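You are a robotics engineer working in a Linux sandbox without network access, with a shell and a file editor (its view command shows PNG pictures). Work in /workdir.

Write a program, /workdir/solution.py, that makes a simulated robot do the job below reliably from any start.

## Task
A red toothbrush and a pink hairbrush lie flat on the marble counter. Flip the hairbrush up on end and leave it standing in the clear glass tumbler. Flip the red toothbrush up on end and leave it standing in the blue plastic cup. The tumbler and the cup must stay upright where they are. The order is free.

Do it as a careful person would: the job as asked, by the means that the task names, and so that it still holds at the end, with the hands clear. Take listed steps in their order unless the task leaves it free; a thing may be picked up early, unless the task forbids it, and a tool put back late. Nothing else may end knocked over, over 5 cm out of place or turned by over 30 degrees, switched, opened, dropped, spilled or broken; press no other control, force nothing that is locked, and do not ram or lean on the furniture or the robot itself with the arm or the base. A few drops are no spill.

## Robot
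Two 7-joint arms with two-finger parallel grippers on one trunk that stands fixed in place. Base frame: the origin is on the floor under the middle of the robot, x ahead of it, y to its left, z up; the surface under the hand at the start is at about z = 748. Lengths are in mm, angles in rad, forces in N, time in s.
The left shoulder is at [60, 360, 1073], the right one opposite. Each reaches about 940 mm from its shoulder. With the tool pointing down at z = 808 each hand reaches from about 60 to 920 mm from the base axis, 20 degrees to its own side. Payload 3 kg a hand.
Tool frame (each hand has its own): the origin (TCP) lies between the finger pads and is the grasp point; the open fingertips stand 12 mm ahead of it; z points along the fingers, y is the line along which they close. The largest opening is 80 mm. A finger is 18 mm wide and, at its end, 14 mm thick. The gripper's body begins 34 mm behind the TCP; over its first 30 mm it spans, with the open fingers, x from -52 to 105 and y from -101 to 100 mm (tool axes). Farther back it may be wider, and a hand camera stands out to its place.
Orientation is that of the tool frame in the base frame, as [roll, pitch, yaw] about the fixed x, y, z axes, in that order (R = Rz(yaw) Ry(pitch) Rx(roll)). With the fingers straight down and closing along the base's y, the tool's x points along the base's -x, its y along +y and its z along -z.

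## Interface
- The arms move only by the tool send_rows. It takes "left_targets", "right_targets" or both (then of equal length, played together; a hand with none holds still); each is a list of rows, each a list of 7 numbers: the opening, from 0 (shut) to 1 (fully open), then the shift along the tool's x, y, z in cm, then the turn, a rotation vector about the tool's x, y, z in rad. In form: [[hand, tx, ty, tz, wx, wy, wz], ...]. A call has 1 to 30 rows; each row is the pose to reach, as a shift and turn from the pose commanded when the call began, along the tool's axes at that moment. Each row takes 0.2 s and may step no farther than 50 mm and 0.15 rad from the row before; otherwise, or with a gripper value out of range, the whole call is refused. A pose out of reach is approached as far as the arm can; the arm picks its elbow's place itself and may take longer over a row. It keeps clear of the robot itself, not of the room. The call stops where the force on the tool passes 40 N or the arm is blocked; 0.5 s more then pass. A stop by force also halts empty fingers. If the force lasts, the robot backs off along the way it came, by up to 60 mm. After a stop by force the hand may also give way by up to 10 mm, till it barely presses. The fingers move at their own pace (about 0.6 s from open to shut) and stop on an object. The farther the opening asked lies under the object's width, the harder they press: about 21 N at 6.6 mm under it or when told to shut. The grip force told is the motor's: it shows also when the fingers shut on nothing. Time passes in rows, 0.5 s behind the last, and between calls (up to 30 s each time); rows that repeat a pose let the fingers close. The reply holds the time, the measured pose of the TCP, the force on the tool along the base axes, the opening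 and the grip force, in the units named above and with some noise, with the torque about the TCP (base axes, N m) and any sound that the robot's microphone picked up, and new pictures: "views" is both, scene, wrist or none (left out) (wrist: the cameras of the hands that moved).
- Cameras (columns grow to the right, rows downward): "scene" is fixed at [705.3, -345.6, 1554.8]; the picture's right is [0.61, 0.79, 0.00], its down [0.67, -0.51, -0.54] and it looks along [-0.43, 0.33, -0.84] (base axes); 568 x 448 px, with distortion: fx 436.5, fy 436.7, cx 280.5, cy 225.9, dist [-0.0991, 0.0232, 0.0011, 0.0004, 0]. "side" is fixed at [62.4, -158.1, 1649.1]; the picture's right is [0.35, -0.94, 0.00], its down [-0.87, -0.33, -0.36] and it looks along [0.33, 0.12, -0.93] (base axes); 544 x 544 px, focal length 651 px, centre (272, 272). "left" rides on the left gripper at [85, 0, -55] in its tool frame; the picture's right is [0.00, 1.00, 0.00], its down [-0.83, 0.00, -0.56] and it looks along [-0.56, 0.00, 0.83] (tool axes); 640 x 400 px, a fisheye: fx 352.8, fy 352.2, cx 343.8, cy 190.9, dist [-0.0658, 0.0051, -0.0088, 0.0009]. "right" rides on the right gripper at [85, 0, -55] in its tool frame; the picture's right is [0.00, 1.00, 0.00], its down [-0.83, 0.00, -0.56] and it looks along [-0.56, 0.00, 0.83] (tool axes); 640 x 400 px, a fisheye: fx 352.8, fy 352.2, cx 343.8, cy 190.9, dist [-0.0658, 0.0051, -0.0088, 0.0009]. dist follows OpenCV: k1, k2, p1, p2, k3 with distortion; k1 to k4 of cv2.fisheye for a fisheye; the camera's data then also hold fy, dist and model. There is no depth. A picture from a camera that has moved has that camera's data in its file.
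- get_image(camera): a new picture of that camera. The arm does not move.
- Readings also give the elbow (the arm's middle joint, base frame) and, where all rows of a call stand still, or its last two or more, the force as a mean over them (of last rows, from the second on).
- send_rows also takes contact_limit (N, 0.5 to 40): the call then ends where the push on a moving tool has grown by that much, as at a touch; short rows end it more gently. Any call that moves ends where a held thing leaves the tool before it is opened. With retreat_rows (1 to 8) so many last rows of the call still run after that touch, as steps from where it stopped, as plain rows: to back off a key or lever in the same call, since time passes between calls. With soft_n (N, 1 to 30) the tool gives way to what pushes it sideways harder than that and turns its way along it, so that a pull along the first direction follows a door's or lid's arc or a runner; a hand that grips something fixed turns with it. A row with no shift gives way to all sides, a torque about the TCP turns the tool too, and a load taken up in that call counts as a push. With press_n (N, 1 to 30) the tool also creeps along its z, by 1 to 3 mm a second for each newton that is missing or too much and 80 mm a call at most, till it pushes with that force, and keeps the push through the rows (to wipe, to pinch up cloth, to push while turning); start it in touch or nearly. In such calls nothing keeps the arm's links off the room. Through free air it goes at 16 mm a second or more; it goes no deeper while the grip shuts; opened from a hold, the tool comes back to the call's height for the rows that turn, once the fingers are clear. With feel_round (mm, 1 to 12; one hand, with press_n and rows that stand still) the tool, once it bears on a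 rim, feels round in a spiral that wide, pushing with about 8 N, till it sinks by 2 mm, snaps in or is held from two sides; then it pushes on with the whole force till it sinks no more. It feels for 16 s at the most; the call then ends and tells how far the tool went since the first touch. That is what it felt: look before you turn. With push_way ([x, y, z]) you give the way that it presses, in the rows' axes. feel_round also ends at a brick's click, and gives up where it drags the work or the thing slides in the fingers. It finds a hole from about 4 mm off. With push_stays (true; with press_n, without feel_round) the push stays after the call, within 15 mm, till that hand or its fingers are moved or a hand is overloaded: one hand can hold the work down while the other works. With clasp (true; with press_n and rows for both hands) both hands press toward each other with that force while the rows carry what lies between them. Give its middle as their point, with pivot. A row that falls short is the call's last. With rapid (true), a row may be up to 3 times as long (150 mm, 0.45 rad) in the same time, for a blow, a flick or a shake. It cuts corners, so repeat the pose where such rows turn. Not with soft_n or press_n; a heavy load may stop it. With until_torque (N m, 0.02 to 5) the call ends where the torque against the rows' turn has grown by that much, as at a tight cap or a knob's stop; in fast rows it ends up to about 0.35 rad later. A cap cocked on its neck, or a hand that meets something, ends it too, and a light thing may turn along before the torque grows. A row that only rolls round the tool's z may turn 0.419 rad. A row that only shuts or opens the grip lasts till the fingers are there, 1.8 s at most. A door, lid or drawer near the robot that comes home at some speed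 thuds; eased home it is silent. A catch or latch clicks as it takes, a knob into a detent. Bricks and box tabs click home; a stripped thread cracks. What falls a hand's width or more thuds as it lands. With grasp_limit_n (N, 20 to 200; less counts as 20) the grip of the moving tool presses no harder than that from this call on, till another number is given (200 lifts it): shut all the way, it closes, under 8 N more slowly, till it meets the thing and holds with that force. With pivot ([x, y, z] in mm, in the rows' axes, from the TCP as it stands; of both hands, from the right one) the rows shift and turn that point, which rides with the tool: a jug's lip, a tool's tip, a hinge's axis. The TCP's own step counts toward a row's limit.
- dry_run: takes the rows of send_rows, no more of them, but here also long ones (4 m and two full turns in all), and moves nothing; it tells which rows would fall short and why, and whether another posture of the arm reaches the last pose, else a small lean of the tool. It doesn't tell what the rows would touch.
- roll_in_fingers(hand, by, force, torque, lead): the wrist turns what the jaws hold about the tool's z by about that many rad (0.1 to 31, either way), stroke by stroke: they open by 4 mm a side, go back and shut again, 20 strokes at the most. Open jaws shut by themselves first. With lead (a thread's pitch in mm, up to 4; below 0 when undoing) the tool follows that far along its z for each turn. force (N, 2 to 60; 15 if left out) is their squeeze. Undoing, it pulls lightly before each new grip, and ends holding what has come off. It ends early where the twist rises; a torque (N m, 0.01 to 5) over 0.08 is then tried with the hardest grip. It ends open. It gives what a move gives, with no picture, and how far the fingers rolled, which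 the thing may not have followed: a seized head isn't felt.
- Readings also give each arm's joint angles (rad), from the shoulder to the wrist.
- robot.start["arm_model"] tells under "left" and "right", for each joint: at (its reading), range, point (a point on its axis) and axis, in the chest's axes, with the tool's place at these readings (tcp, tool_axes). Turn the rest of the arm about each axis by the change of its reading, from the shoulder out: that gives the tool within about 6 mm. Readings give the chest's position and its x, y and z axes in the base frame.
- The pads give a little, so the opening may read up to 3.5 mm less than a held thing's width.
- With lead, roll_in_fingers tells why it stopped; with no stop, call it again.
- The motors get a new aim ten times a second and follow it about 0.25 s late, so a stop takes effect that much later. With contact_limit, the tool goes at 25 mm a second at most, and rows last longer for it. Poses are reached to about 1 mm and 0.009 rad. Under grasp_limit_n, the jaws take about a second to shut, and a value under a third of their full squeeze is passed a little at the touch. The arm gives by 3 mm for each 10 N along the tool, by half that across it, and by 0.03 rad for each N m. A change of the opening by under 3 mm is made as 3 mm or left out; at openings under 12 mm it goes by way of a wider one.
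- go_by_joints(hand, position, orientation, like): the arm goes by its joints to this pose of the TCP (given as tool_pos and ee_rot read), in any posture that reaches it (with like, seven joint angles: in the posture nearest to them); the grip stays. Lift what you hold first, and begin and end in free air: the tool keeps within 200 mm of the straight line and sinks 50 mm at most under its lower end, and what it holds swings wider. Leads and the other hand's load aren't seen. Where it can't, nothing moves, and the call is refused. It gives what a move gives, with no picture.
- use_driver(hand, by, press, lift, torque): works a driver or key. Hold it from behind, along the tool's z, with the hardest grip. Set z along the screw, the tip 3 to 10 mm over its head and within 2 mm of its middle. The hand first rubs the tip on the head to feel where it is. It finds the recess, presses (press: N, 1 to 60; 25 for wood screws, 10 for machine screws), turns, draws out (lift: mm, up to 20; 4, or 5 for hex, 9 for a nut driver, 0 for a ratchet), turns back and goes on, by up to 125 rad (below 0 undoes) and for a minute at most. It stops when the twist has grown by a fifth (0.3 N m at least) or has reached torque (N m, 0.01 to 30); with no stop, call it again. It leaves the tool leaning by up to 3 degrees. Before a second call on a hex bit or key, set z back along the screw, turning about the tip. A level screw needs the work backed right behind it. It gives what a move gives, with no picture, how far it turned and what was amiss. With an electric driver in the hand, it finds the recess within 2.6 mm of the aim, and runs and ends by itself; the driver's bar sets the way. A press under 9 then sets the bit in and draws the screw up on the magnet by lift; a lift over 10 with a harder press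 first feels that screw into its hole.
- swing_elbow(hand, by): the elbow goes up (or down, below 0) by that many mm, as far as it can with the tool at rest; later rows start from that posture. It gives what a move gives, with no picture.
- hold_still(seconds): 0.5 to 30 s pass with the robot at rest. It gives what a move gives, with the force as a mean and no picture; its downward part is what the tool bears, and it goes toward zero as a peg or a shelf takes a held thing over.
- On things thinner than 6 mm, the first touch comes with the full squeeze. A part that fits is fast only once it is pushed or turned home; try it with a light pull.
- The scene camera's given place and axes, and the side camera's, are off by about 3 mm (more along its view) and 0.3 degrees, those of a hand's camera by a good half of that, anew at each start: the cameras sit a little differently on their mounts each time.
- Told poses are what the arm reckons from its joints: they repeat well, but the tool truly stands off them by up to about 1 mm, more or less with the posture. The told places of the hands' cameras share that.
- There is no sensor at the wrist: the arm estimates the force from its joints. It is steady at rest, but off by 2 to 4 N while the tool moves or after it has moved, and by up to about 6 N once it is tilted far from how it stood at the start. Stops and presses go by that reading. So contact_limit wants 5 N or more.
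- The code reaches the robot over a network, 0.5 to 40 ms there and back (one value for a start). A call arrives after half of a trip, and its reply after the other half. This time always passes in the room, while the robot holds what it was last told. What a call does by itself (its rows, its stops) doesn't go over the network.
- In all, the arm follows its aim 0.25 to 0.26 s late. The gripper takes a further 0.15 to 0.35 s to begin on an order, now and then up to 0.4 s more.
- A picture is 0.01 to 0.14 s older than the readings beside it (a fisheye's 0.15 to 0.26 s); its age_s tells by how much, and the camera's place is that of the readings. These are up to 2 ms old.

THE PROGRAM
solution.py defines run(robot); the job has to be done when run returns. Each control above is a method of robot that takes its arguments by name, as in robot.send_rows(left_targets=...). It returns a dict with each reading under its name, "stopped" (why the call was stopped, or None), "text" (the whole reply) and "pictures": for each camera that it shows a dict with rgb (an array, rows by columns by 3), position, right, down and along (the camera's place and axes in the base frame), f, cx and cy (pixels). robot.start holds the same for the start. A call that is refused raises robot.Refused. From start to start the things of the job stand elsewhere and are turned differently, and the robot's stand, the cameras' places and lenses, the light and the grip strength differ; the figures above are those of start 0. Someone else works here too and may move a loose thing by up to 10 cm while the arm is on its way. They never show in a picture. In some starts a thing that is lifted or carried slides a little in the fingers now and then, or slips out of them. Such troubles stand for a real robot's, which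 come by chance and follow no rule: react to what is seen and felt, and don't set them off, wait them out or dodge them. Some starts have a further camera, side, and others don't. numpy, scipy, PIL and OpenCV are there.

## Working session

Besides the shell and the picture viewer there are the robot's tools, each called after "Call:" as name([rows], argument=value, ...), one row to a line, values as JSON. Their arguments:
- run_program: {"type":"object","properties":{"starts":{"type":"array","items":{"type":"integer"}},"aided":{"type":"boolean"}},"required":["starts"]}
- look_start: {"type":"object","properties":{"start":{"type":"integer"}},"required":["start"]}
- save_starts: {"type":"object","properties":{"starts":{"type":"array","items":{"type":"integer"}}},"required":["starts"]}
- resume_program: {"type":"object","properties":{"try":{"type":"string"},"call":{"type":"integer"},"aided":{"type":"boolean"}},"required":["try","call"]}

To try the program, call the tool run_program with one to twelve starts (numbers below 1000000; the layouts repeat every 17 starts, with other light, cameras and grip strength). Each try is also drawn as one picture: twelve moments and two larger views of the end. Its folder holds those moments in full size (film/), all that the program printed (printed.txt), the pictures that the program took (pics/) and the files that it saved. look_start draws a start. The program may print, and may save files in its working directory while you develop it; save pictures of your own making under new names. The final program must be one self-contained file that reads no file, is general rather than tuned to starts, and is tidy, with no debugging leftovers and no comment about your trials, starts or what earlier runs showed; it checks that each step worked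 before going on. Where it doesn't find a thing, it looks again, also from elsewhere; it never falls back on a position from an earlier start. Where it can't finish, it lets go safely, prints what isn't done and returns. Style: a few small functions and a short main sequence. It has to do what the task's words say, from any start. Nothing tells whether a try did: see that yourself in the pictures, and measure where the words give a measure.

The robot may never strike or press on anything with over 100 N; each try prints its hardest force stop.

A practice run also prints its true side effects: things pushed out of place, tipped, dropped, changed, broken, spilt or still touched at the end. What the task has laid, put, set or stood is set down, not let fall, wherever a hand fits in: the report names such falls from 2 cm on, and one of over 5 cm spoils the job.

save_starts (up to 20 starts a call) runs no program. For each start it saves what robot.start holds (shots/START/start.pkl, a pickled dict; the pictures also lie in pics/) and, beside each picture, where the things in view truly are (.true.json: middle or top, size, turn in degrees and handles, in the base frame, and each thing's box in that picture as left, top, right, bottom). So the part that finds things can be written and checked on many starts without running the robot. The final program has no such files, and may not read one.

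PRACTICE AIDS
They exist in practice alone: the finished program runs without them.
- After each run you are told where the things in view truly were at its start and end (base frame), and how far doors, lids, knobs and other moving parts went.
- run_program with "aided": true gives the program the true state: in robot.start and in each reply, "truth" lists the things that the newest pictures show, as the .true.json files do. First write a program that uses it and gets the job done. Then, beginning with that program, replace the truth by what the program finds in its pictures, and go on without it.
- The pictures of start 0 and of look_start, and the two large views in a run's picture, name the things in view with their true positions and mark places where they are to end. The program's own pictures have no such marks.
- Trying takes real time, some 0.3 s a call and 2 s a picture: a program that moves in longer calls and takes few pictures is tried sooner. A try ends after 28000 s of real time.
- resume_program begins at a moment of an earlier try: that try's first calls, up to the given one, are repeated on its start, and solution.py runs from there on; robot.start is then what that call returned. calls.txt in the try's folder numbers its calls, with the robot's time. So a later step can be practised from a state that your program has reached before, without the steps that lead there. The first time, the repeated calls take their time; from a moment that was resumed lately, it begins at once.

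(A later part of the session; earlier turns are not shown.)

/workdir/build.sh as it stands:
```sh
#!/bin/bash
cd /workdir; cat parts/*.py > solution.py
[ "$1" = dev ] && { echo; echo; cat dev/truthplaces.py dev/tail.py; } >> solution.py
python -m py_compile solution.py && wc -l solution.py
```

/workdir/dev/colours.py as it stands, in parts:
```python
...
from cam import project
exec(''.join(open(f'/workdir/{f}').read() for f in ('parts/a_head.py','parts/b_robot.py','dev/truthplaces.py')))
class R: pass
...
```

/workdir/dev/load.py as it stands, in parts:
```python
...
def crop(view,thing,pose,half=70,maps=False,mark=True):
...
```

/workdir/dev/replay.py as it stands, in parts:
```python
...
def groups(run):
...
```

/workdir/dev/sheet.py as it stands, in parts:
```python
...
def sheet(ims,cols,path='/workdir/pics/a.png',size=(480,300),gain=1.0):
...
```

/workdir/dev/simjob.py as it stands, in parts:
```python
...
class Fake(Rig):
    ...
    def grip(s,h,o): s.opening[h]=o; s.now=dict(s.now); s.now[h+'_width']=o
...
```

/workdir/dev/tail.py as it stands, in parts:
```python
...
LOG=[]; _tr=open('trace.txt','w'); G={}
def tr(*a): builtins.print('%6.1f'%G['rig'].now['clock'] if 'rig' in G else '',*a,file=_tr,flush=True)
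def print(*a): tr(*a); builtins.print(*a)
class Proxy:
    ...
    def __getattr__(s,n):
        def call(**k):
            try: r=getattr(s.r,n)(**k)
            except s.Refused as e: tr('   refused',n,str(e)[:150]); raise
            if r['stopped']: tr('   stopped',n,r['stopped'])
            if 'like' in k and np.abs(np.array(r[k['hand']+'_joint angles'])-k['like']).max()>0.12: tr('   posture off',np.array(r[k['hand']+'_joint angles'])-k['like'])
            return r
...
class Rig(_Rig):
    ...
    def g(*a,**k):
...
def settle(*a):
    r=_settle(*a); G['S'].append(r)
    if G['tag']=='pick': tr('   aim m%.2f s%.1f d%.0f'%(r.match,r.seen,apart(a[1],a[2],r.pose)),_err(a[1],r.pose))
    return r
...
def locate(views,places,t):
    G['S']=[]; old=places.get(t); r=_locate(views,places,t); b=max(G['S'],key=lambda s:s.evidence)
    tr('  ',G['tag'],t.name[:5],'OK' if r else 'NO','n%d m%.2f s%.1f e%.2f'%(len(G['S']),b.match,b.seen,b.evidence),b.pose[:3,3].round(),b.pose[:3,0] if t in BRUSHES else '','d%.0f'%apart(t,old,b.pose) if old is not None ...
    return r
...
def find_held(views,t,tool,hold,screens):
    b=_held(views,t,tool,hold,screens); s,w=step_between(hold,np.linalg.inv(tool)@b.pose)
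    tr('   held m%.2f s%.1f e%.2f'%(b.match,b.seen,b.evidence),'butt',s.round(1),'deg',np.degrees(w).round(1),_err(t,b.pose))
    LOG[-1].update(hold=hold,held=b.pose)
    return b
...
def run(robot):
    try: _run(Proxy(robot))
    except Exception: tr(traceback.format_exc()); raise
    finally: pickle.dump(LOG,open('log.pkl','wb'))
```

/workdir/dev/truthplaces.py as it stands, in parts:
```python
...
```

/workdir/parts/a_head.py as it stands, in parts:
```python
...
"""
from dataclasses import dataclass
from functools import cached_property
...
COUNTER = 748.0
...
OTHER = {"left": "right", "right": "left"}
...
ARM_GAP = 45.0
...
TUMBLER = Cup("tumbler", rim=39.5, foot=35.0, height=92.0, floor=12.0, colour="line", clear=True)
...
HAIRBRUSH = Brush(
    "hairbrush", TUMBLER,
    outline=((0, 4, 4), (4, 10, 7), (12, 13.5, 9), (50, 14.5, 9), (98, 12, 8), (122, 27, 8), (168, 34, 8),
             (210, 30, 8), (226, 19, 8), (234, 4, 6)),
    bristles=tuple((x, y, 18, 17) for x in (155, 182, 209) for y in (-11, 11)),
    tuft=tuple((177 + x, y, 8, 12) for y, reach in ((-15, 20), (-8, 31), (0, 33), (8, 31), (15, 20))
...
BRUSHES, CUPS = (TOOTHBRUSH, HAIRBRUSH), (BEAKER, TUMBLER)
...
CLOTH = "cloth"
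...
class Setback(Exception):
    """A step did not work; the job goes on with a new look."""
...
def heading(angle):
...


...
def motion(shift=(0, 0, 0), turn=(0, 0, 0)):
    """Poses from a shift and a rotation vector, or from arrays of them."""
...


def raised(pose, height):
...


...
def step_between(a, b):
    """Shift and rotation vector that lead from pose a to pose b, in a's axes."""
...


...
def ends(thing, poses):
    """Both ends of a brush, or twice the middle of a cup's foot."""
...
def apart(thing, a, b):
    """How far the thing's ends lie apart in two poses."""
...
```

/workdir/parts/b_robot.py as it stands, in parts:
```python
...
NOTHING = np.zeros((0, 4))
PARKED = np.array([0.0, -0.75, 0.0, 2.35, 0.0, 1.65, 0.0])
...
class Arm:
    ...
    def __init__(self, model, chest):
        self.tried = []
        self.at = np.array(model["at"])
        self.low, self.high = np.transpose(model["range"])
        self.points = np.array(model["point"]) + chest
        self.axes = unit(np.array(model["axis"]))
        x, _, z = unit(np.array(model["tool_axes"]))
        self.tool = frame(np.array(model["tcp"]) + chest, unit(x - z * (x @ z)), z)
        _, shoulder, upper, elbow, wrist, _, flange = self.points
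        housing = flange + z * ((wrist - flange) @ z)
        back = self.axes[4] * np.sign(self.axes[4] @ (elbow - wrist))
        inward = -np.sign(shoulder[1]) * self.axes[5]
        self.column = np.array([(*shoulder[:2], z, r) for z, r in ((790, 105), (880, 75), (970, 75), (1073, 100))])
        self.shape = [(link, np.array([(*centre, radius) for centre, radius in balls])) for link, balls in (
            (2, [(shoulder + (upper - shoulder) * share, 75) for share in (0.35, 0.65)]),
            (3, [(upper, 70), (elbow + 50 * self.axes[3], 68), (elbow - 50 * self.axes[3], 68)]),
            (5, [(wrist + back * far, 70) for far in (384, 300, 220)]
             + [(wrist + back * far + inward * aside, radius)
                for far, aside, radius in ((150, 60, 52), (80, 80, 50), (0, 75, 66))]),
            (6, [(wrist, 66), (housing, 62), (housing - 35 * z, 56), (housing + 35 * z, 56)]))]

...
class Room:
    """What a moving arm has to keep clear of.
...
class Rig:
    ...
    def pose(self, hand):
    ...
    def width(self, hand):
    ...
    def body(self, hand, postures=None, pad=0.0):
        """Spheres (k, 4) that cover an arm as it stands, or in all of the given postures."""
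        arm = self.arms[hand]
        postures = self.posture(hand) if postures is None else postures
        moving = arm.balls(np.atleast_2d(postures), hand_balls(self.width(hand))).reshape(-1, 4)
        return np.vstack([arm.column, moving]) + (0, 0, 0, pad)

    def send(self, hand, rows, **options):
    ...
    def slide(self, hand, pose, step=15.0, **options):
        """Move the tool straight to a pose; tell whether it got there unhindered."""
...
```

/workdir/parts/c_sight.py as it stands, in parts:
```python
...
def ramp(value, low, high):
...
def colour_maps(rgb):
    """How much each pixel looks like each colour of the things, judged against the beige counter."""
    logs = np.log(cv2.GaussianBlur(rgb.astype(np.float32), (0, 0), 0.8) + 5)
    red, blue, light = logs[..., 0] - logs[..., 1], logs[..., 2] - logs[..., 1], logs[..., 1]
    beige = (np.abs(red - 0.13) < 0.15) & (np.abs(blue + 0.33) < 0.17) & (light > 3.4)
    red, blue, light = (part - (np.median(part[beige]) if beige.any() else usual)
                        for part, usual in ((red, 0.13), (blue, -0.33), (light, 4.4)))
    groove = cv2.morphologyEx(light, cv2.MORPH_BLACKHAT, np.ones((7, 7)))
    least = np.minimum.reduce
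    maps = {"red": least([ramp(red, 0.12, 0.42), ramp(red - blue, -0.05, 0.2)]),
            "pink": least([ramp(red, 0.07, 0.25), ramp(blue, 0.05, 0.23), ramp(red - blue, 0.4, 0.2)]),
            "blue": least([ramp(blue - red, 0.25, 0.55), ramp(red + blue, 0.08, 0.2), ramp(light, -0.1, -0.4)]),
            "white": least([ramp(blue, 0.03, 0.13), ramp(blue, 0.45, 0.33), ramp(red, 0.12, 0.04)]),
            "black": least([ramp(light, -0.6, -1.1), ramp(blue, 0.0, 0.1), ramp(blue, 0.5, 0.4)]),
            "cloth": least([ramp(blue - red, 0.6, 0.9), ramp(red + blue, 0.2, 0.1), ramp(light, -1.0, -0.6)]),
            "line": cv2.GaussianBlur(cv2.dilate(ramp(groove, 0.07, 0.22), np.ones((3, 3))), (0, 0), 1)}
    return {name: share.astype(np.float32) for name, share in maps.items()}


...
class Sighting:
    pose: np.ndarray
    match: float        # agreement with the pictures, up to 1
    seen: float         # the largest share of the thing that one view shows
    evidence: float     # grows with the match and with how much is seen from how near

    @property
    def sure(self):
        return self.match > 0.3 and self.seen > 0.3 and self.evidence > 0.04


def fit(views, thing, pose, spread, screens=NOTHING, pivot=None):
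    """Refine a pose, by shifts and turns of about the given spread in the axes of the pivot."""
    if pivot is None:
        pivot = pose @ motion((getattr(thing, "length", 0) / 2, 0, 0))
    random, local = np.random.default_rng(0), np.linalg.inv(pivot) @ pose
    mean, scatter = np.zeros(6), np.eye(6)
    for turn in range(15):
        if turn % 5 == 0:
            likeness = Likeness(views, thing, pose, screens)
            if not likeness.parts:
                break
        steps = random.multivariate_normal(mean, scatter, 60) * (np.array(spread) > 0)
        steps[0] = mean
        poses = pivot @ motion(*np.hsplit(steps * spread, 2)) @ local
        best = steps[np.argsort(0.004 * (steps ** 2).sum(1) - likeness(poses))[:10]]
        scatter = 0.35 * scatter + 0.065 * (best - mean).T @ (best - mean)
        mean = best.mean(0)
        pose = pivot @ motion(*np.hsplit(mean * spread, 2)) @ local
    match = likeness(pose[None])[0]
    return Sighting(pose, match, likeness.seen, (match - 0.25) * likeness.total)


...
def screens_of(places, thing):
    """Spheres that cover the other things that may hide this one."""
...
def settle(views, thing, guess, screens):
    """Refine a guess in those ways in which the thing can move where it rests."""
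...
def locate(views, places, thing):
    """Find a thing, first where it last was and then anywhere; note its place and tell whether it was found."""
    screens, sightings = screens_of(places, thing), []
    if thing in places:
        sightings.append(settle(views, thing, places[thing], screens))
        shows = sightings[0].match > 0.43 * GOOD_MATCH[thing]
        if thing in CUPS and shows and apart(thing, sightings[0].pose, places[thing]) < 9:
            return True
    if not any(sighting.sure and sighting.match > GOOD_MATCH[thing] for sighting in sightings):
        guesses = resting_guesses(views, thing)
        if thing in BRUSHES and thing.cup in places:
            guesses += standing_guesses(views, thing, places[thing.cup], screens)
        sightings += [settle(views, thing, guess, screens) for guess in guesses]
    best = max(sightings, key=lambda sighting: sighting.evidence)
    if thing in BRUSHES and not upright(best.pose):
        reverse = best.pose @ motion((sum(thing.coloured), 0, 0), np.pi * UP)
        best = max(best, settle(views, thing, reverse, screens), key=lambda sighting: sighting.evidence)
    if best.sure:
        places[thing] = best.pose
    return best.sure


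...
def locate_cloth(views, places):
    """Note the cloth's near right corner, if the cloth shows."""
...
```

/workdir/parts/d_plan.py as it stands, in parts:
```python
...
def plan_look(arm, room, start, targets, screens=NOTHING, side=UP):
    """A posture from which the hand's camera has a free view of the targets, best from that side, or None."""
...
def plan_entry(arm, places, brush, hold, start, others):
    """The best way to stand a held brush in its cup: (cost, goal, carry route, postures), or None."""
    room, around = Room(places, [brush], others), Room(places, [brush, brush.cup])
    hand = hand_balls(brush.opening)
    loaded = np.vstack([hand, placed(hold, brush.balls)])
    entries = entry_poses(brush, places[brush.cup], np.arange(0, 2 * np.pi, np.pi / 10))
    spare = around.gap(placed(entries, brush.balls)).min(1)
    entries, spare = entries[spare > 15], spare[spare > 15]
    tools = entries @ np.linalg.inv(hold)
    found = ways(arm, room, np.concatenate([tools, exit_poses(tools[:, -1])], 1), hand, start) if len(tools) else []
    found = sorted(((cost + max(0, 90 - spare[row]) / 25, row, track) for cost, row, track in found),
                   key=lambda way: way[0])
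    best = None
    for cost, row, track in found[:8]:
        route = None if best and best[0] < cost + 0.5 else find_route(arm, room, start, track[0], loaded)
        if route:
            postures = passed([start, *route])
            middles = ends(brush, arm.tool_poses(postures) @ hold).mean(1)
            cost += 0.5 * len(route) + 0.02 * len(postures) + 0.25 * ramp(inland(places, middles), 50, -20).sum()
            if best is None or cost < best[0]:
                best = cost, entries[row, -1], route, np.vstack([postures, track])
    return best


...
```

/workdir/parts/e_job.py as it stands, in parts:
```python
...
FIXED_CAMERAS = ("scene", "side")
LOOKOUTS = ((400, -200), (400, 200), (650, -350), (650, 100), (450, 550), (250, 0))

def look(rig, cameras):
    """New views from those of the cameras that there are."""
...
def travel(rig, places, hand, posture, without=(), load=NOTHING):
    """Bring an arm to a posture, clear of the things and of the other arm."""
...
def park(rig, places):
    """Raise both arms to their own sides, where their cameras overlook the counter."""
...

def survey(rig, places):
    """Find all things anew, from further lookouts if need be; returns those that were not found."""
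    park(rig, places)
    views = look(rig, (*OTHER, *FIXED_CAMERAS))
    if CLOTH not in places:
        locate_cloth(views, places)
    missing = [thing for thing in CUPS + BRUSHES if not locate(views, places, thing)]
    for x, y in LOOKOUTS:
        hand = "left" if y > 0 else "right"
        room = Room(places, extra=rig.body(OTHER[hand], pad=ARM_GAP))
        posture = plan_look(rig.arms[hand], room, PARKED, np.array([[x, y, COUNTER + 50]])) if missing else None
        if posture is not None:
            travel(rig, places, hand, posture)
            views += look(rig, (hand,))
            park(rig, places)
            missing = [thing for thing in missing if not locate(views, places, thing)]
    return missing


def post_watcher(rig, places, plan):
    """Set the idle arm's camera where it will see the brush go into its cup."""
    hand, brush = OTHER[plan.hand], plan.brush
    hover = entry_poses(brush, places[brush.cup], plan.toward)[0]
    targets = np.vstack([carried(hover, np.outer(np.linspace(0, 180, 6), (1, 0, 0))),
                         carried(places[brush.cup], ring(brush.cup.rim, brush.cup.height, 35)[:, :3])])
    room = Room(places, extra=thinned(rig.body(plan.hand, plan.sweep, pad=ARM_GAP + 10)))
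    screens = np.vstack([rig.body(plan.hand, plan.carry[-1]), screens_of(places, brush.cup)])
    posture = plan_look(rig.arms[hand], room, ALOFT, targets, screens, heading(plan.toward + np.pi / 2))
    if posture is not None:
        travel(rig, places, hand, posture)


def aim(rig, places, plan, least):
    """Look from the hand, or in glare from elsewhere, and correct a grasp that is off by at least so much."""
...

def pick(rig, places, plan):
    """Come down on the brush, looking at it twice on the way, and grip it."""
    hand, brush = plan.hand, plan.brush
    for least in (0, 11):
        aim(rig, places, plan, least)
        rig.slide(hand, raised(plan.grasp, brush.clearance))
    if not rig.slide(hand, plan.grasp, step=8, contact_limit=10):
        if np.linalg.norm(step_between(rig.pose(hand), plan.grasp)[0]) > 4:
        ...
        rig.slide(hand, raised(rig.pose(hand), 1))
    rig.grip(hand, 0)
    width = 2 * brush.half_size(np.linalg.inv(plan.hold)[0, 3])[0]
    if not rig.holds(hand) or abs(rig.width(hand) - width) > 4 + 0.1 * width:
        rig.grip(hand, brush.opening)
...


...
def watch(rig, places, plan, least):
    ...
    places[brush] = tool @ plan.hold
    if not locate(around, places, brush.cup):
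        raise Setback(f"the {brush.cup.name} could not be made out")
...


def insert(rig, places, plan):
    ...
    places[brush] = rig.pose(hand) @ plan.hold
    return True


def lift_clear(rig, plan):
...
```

```bash
cd /workdir && export OMP_NUM_THREADS=1 OPENBLAS_NUM_THREADS=1 && python - <<'EOF'
s=open('parts/b_robot.py').read()
old="        return np.vstack([arm.column, moving]) + (0, 0, 0, pad)\n"
assert old in s
s=s.replace(old,"        return np.vstack([arm.column + (0, 0, 0, pad / 2), moving + (0, 0, 0, pad)])\n")
open('parts/b_robot.py','w').write(s)
EOF
cat > /tmp/v.py <<'EOF'
__name__='x'
exec(open('/workdir/dev/replay.py').read())
ims=[]
for run in ('020_start45','019_start21','014_start6','019_start23'):
  for tag,grp,views,rig,pl,places in groups(run):
    h=min(OTHER,key=rig.width)
    if tag=='insert' and rig.width(h)>40:
        v=[v for v,(_,g) in zip(views,grp) if g['cam']==OTHER[h]][0]; s=settle([v],TUMBLER,pl[TUMBLER],NOTHING)
        ims+=[(crop(v,TUMBLER,pl[TUMBLER],mark=False),run+' %.2f'%s.match),(crop(v,TUMBLER,s.pose,maps='line'),'')]; break
sheet(ims,4,'/tmp/a.png',size=(300,300))
EOF
python /tmp/v.py
```

```text
(no output)
```

View /tmp/a.png

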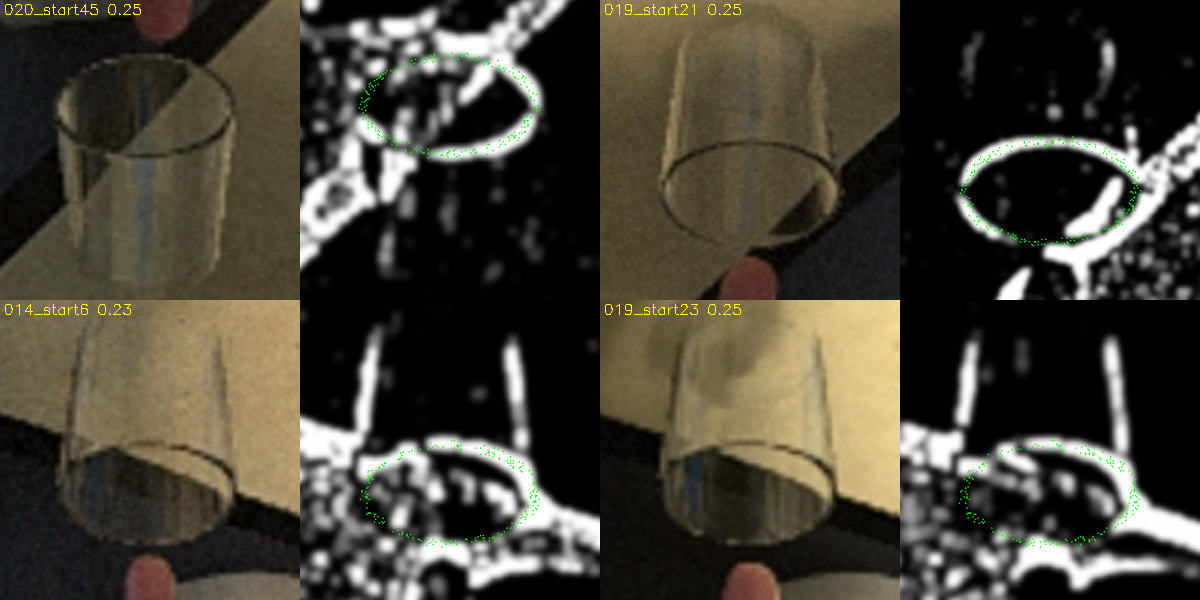

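```bash
cd /workdir && export OMP_NUM_THREADS=1 OPENBLAS_NUM_THREADS=1 && cat > /tmp/v.py <<'EOF'
__name__='x'
exec(open('/workdir/dev/replay.py').read())
def line(rgb,kind):
    logs = np.log(cv2.GaussianBlur(rgb.astype(np.float32), (0, 0), 0.8) + 5)
    red, blue, light = logs[..., 0] - logs[..., 1], logs[..., 2] - logs[..., 1], logs[..., 1]
    beige = (np.abs(red - 0.13) < 0.15) & (np.abs(blue + 0.33) < 0.17) & (light > 3.4)
    light=light-np.median(light[beige]); groove = cv2.morphologyEx(light, cv2.MORPH_BLACKHAT, np.ones((7, 7))); g=ramp(groove, 0.07, 0.22)
    if kind==1: g=g*ramp(light+groove,-1.1,-0.7)
    if kind==2:
        d=ramp(light+groove,-1.1,-0.7); g=g*d
    if kind==3:
        lin=np.exp(light); gl=cv2.morphologyEx(lin, cv2.MORPH_BLACKHAT, np.ones((7, 7))); g=ramp(gl/np.maximum(lin+gl,0.8),0.07,0.2)
    if kind==4:
        d=ramp(light+groove,-0.9,-0.6); g=g*cv2.erode(d,np.ones((5,5)))
    return cv2.GaussianBlur(cv2.dilate(g, np.ones((3, 3))), (0, 0), 1).astype(np.float32)
K=(0,1,3,4); E=[]; rng=np.random.default_rng(0)
for run in sorted(glob.glob(sys.argv[1])):
  run=os.path.basename(run); n=0
  for tag,grp,views,rig,pl,places in groups(run):
    h=min(OTHER,key=rig.width)
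    if TUMBLER not in pl: continue
    if (tag=='insert' and rig.width(h)>40) or (tag=='survey' and n<1):
        n+=tag=='survey'; V=[v for v,(_,g) in zip(views,grp) if g['cam']!=h or tag=='survey']; row=[]
        if tag=='insert': places[HAIRBRUSH]=rig.pose(h)@grp[-1][1].get('hold',np.eye(4))
        off=motion(heading(np.array(rng.uniform(0,7)))*rng.uniform(35,100))
        for k in K:
            for v in V: v.colours['line']=line(v.picture['rgb'],k)
            s=settle(V,TUMBLER,pl[TUMBLER],screens_of(places,TUMBLER)); f=settle(V,TUMBLER,off@pl[TUMBLER],screens_of(places,TUMBLER))
            row.append((s.match,apart(TUMBLER,s.pose,pl[TUMBLER]),f.match))
        E.append((tag=='insert',row))
for t in (0,1):
    R_=np.array([r for a,r in E if a==t])
    for i,k in enumerate(K): r=R_[:,i]; print('watch' if t else 'survey',k,'match low',np.sort(r[:,0])[:5],'mean %.2f'%r[:,0].mean(),'err %.1f %.1f'%(r[:,1].mean(),r[:,1].max()),'false',np.sort(r[:,2])[-3:])
EOF
(python /tmp/v.py 'runs/01[49]_*' > /tmp/t1.txt 2>&1 & python /tmp/v.py 'runs/0[12][30]_*' > /tmp/t2.txt 2>&1; wait); cat /tmp/t1.txt /tmp/t2.txt
```

```text
survey 0 match low [0.26 0.33 0.45 0.5  0.61] mean 0.52 err 2.9 7.3 false [0.09 0.1  0.14]
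survey 1 match low [0.27 0.36 0.45 0.5  0.61] mean 0.53 err 3.0 7.3 false [0.09 0.1  0.14]
survey 3 match low [0.26 0.35 0.42 0.5  0.61] mean 0.52 err 3.0 7.3 false [0.09 0.11 0.14]
survey 4 match low [0.29 0.37 0.45 0.5  0.61] mean 0.53 err 3.0 7.3 false [0.09 0.1  0.14]
watch 0 match low [0.17 0.19 0.19 0.21 0.23] mean 0.41 err 2.8 5.4 false [0.13 0.13 0.15]
watch 1 match low [0.19 0.23 0.23 0.23 0.24] mean 0.42 err 2.7 5.8 false [0.11 0.11 0.13]
watch 3 match low [0.18 0.23 0.23 0.24 0.26] mean 0.41 err 2.7 5.4 false [0.1  0.1  0.13]
watch 4 match low [0.18 0.2  0.2  0.21 0.21] mean 0.41 err 2.8 6.6 false [0.11 0.11 0.12]
survey 0 match low [0.   0.49 0.53 0.62 0.63] mean 0.50 err 2.2 5.8 false [0.09 0.09 0.1 ]
survey 1 match low [0.   0.49 0.53 0.62 0.63] mean 0.50 err 2.2 5.8 false [0.09 0.09 0.11]
survey 3 match low [0.   0.45 0.51 0.62 0.63] mean 0.49 err 2.2 5.8 false [0.09 0.09 0.13]
survey 4 match low [0.   0.49 0.53 0.62 0.63] mean 0.50 err 2.2 5.8 false [0.09 0.09 0.13]
watch 0 match low [0.22 0.22 0.22 0.22 0.22] mean 0.40 err 2.6 7.3 false [0.1  0.1  0.11]
watch 1 match low [0.22 0.22 0.23 0.25 0.25] mean 0.41 err 2.5 5.7 false [0.08 0.09 0.1 ]
watch 3 match low [0.22 0.22 0.22 0.24 0.24] mean 0.40 err 2.4 6.3 false [0.09 0.09 0.11]
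watch 4 match low [0.17 0.2  0.21 0.22 0.22] mean 0.40 err 2.6 5.7 false [0.09 0.09 0.19]
```

```bash
cd /workdir && export OMP_NUM_THREADS=1 OPENBLAS_NUM_THREADS=1 && python - <<'EOF'
s=open('parts/c_sight.py').read()
old="""    least = np.minimum.reduce
"""
s=s.replace(old,"""    line = ramp(groove, 0.07, 0.22) * ramp(light + groove, -1.1, -0.7)
"""+old)
old="cv2.dilate(ramp(groove, 0.07, 0.22), np.ones((3, 3)))"
assert old in s
s=s.replace(old,"cv2.dilate(line, np.ones((3, 3)))")
open('parts/c_sight.py','w').write(s)
EOF
grep -E " NO |missing \['" runs/0{13,14,19,20}_*/trace.txt | cut -c1-150; ./build.sh dev; (python dev/simjob.py $(seq 0 2 170) > /tmp/sim_a.txt 2>&1 & python dev/simjob.py $(seq 1 2 170) > /tmp/sim_b.txt 2>&1; wait); sort -n /tmp/sim_a.txt /tmp/sim_b.txt | grep -E "NONE|SETBACK|NOWATCH|Error|SHIFT.*SHIFT| t[2-9][0-9] " | cut -c1-170; cat /tmp/sim_a.txt /tmp/sim_b.txt | wc -l;  cat /tmp/sim_a.txt /tmp/sim_b.txt | grep -c SHIFT
```

```text
runs/013_start0/trace.txt:  35.2    insert tumbl NO n5 m0.23 s1.0 e-0.01 [ 442. -229.  748.]  d4 err [-0.  1.]
runs/013_start0/trace.txt:  85.9    insert tumbl NO n5 m0.24 s1.0 e-0.00 [ 443. -228.  748.]  d4 err [1. 2.]
runs/013_start0/trace.txt: 215.0    survey tumbl NO n5 m0.32 s0.9 e0.03 [ 441. -229.  748.]  d1 err [-1.  1.]
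runs/013_start0/trace.txt: 253.4    survey tumbl NO n5 m0.30 s0.9 e0.03 [ 442. -229.  748.]  d1 err [-0.  1.]
runs/013_start0/trace.txt: 306.4    survey tumbl NO n5 m0.31 s0.9 e0.03 [ 442. -229.  748.]  d2 err [-0.  1.]
runs/013_start16/trace.txt:   3.7    survey tumbl NO n4 m0.31 s1.0 e0.03 [439. -12. 748.]   
runs/014_start10/trace.txt:   3.6    survey tumbl NO n4 m0.31 s1.0 e0.03 [434.  66. 748.]   
runs/014_start10/trace.txt:  13.0    survey tumbl NO n4 m0.29 s1.0 e0.04 [434.  66. 748.]   err [ 0. -1.]
runs/014_start11/trace.txt:  41.6    insert tumbl NO n5 m0.12 s1.0 e-0.01 [ 795. -423.  748.]  d760 err [ 538. -536.]
runs/014_start12/trace.txt:   3.8    survey tumbl NO n4 m0.26 s1.0 e0.01 [516. -15. 748.]   
runs/014_start14/trace.txt:   4.0    survey tumbl NO n4 m0.21 s1.0 e-0.02 [719.  -3. 748.]   
runs/014_start14/trace.txt:  14.1    survey tumbl NO n4 m0.23 s1.0 e-0.01 [720.   0. 748.]   err [-1.  4.]
runs/014_start14/trace.txt:  19.2    survey tumbl NO n4 m0.30 s1.0 e0.04 [720.  -1. 748.]   err [-1.  3.]
runs/014_start14/trace.txt:  24.2    survey tumbl NO n4 m0.28 s1.0 e0.03 [720.  -0. 748.]   err [-1.  4.]
runs/014_start15/trace.txt:   3.8    survey tumbl NO n4 m0.31 s1.0 e0.03 [508. -32. 748.]   
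runs/014_start4/trace.txt:  63.5    survey plast NO n5 m0.29 s1.0 e0.02 [ 340. -163.  748.]  d111 err [-28. -27.]
runs/014_start4/trace.txt:  94.3    insert plast NO n5 m0.29 s1.0 e0.01 [ 183. -305.  748.]  d268 err [-147. -147.]
runs/014_start7/trace.txt:   3.7    survey tumbl NO n4 m0.29 s1.0 e0.02 [ 455. -114.  748.]   
runs/019_start27/trace.txt:   4.1    survey tumbl NO n4 m0.24 s1.0 e-0.01 [432.  67. 748.]   
runs/019_start27/trace.txt:  13.1    survey tumbl NO n4 m0.27 s1.0 e0.01 [432.  67. 748.]   err [-2. -0.]
runs/019_start29/trace.txt:   4.1    survey tumbl NO n4 m0.32 s1.0 e0.03 [515. -14. 748.]   
runs/020_start41/trace.txt:   3.6    survey tumbl NO n4 m0.30 s1.0 e0.02 [ 457. -117.  748.]   
runs/020_start43/trace.txt:   4.2    survey tumbl NO n4 m0.32 s1.0 e0.04 [408. 116. 748.]   
runs/020_start43/trace.txt:  12.4    survey tumbl NO n4 m0.32 s1.0 e0.04 [408. 116. 748.]   err [ 1. -2.]
1229 solution.py
Still running in the background as job /tmp/bash_jobs.1000/1bbaa22491db (pid 5820).
```

```bash
cd /workdir; ls /tmp/bash_jobs.1000/1bbaa22491db; cat /tmp/bash_jobs.1000/1bbaa22491db/rc 2>/dev/null; tail -n 12 /tmp/bash_jobs.1000/1bbaa22491db/stdout | cut -c1-170; cat /tmp/sim_a.txt /tmp/sim_b.txt | wc -l; sort -n /tmp/sim_a.txt /tmp/sim_b.txt | grep -E "NONE|SETBACK|NOWATCH|Error|SHIFT.*SHIFT| t[2-9][0-9] " | cut -c1-170
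```

```text
pid
rc
stderr
stdout
waiter
0
runs/020_start41/trace.txt:   3.6    survey tumbl NO n4 m0.30 s1.0 e0.02 [ 457. -117.  748.]   
runs/020_start43/trace.txt:   4.2    survey tumbl NO n4 m0.32 s1.0 e0.04 [408. 116. 748.]   
runs/020_start43/trace.txt:  12.4    survey tumbl NO n4 m0.32 s1.0 e0.04 [408. 116. 748.]   err [ 1. -2.]
1229 solution.py
23 t8 t l stand 9.9 w461 in176 n17 | h r stand 7.4 NOWATCH in81 n21
75 t8 t l stand 9.6 NOWATCH in48 n33 | h r stand 8.1 w605 in30 n49
108 t8 t l stand 8.6 w462 in148 n26 | h r stand 7.8 NOWATCH in81 n31
109 t7 t l stand 9.6 w457 in48 n33 | h r stand 7.7 NOWATCH in70 n43
143 t3 h l stand 7.8 w335 in39 n18 | NONE toothbrush
160 t11 h l stand 7.1 w334 in40 n18 | NONE toothbrush
171
29
171
23 t8 t l stand 9.9 w461 in176 n17 | h r stand 7.4 NOWATCH in81 n21
75 t8 t l stand 9.6 NOWATCH in48 n33 | h r stand 8.1 w605 in30 n49
108 t8 t l stand 8.6 w462 in148 n26 | h r stand 7.8 NOWATCH in81 n31
109 t7 t l stand 9.6 w457 in48 n33 | h r stand 7.7 NOWATCH in70 n43
143 t3 h l stand 7.8 w335 in39 n18 | NONE toothbrush
160 t11 h l stand 7.1 w334 in40 n18 | NONE toothbrush
```

```bash
cd /workdir && python - <<'EOF'
def sub(path, old, new, count=1):
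    s = open(path).read()
    assert s.count(old) >= 1, (path, old)
    s = s.replace(old, new) if count == 0 else s.replace(old, new, count)
    open(path, "w").write(s)

A, B, C, D, E = (f"parts/{n}.py" for n in ("a_head", "b_robot", "c_sight", "d_plan", "e_job"))
sub(B, "((790, 105), (880, 75), (970, 75), (1073, 100))", "((790, 88), (880, 75), (970, 75), (1073, 100))")
sub(C, '''    seen: float         # the largest share of the thing that one view shows
    evidence: float     # grows with the match and with how much is seen from how near

    @property
    def sure(self):
        return self.match > 0.3 and self.seen > 0.3 and self.evidence > 0.04
''', '''    evidence: float     # grows with the match and with how much is seen from how near
    sure: bool
''')
sub(C, '''    return Sighting(pose, match, likeness.seen, (match - 0.25) * likeness.total)
''', '''    evidence = (match - 0.25) * likeness.total
    return Sighting(pose, match, evidence, match > 0.3 and evidence > 0.04 and likeness.seen > 0.3)
''')
sub(C, '''    """Find a thing, first where it last was and then anywhere; note its place and tell whether it was found."""''',
       '''    """The best sighting of a thing, sought first where it last was and then anywhere; a sure one is noted."""''')
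sub(C, '''< 9:
            return True
''', '''< 9:
            return replace(sightings[0], sure=True)
''')
sub(C, "    return best.sure\n", "    return best\n")
sub(A, "from dataclasses import dataclass", "from dataclasses import dataclass, replace")
s = open(E).read()
a, b = s.index("def survey("), s.index("def post_watcher(")
s = s[:a] + '''def peer(rig, places, spot):
    """A view of a spot on the counter from the nearer hand, if it can get one."""
    hand = "left" if spot[1] > 0 else "right"
    room = Room(places, extra=rig.body(OTHER[hand], pad=ARM_GAP))
    posture = plan_look(rig.arms[hand], room, PARKED, np.array([[*spot[:2], COUNTER + 50]]))
    if posture is None:
        return []
    travel(rig, places, hand, posture)
    views = look(rig, (hand,))
    park(rig, places)
    return views


def survey(rig, places):
    """Find all things anew, with closer looks at doubtful ones and then all over; returns those not found."""
    park(rig, places)
    views = look(rig, (*OTHER, *FIXED_CAMERAS))
    if CLOTH not in places:
        locate_cloth(views, places)
    sightings = {thing: locate(views, places, thing) for thing in CUPS + BRUSHES}
    missing = [thing for thing, sighting in sightings.items() if not sighting.sure]
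    for spot in [ends(thing, sightings[thing].pose).mean(0) for thing in missing] + LOOKOUTS:
        if missing:
            closer = peer(rig, places, spot)
            views += closer
            missing = [thing for thing in missing if not locate(views, places, thing).sure]
    return missing


''' + s[b:]
a, b = s.index("def pick("), s.index("    rig.grip(hand, 0)\n")
s = s[:a] + '''def descend(rig, plan, height):
    """Go gently to a height over the grasp; a touch at the very end is eased off."""
    goal = raised(plan.grasp, height)
    if not rig.slide(plan.hand, goal, step=8, contact_limit=10):
        if np.linalg.norm(step_between(rig.pose(plan.hand), goal)[0]) > 4:
            raise Setback(f"the way down to the {plan.brush.name} was blocked")
        rig.slide(plan.hand, raised(rig.pose(plan.hand), 1))


def pick(rig, places, plan):
    """Come down on the brush, looking at it twice on the way, and grip it."""
    hand, brush = plan.hand, plan.brush
    for least in (0, 11):
        aim(rig, places, plan, least)
        descend(rig, plan, brush.clearance)
    descend(rig, plan, 0)
''' + s[b:]
s = s.replace("LOOKOUTS = ((400, -200), (400, 200), (650, -350), (650, 100), (450, 550), (250, 0))", "LOOKOUTS = [(400, -200), (400, 200), (650, -350), (650, 100), (450, 550), (250, 0)]")
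s = s.replace("if not locate(around, places, brush.cup):", "if not locate(around, places, brush.cup).sure:")
s = s.replace("""            closer = peer(rig, places, spot)
            views += closer
""", """            views += peer(rig, places, spot)
""")
open(E, "w").write(s)
t = open("dev/tail.py").read()
t = t.replace("aim m%.2f s%.1f d%.0f'%(r.match,r.seen,", "aim m%.2f d%.0f'%(r.match,").replace("'OK' if r else 'NO','n%d m%.2f s%.1f e%.2f'%(len(G['S']),b.match,b.seen,b.evidence)", "'OK' if r.sure else 'NO','n%d m%.2f e%.2f'%(len(G['S']),b.match,b.evidence)").replace("held m%.2f s%.1f e%.2f'%(b.match,b.seen,b.evidence)", "held m%.2f e%.2f'%(b.match,b.evidence)")
t = t.replace("""            try: r=getattr(s.r,n)(**k)
""", """            before=G['rig'].now
            try: r=getattr(s.r,n)(**k)
""").replace("""            if r['stopped']: tr('   stopped',n,r['stopped'])
""", """            if r['stopped']: tr('   stopped',n,r['stopped'][:110])
            if 'like' in k:
                dq=np.abs(np.array(before[k['hand']+'_joint angles'])-k['like']).max(); GJ.append((dq,r['clock']-before['clock'],r['text'][:160]))
""").replace("LOG=[];", "LOG=[]; GJ=[];").replace("finally: pickle.dump(LOG,open('log.pkl','wb'))", "finally: pickle.dump(LOG,open('log.pkl','wb')); pickle.dump(GJ,open('gj.pkl','wb'))")
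open("dev/tail.py", "w").write(t)
EOF
./build.sh dev; export OMP_NUM_THREADS=1 OPENBLAS_NUM_THREADS=1; python dev/simjob.py 143 160 7 4 | cut -c1-170
```

```text
1244 solution.py
143 t9 h l stand 7.8 w335 in39 n18 | t l SHIFT 8.0  | t r stand 10.2 w453 in165 n40
160 t10 h l stand 7.1 w334 in40 n18 | NONE toothbrush
7 t8 t l stand 9.6 w457 in48 n33 | h r stand 8.1 w605 in30 n49
4 t6 t l stand 8.8 w612 in128 n26 | h l stand 9.6 w455 in45 n19
```

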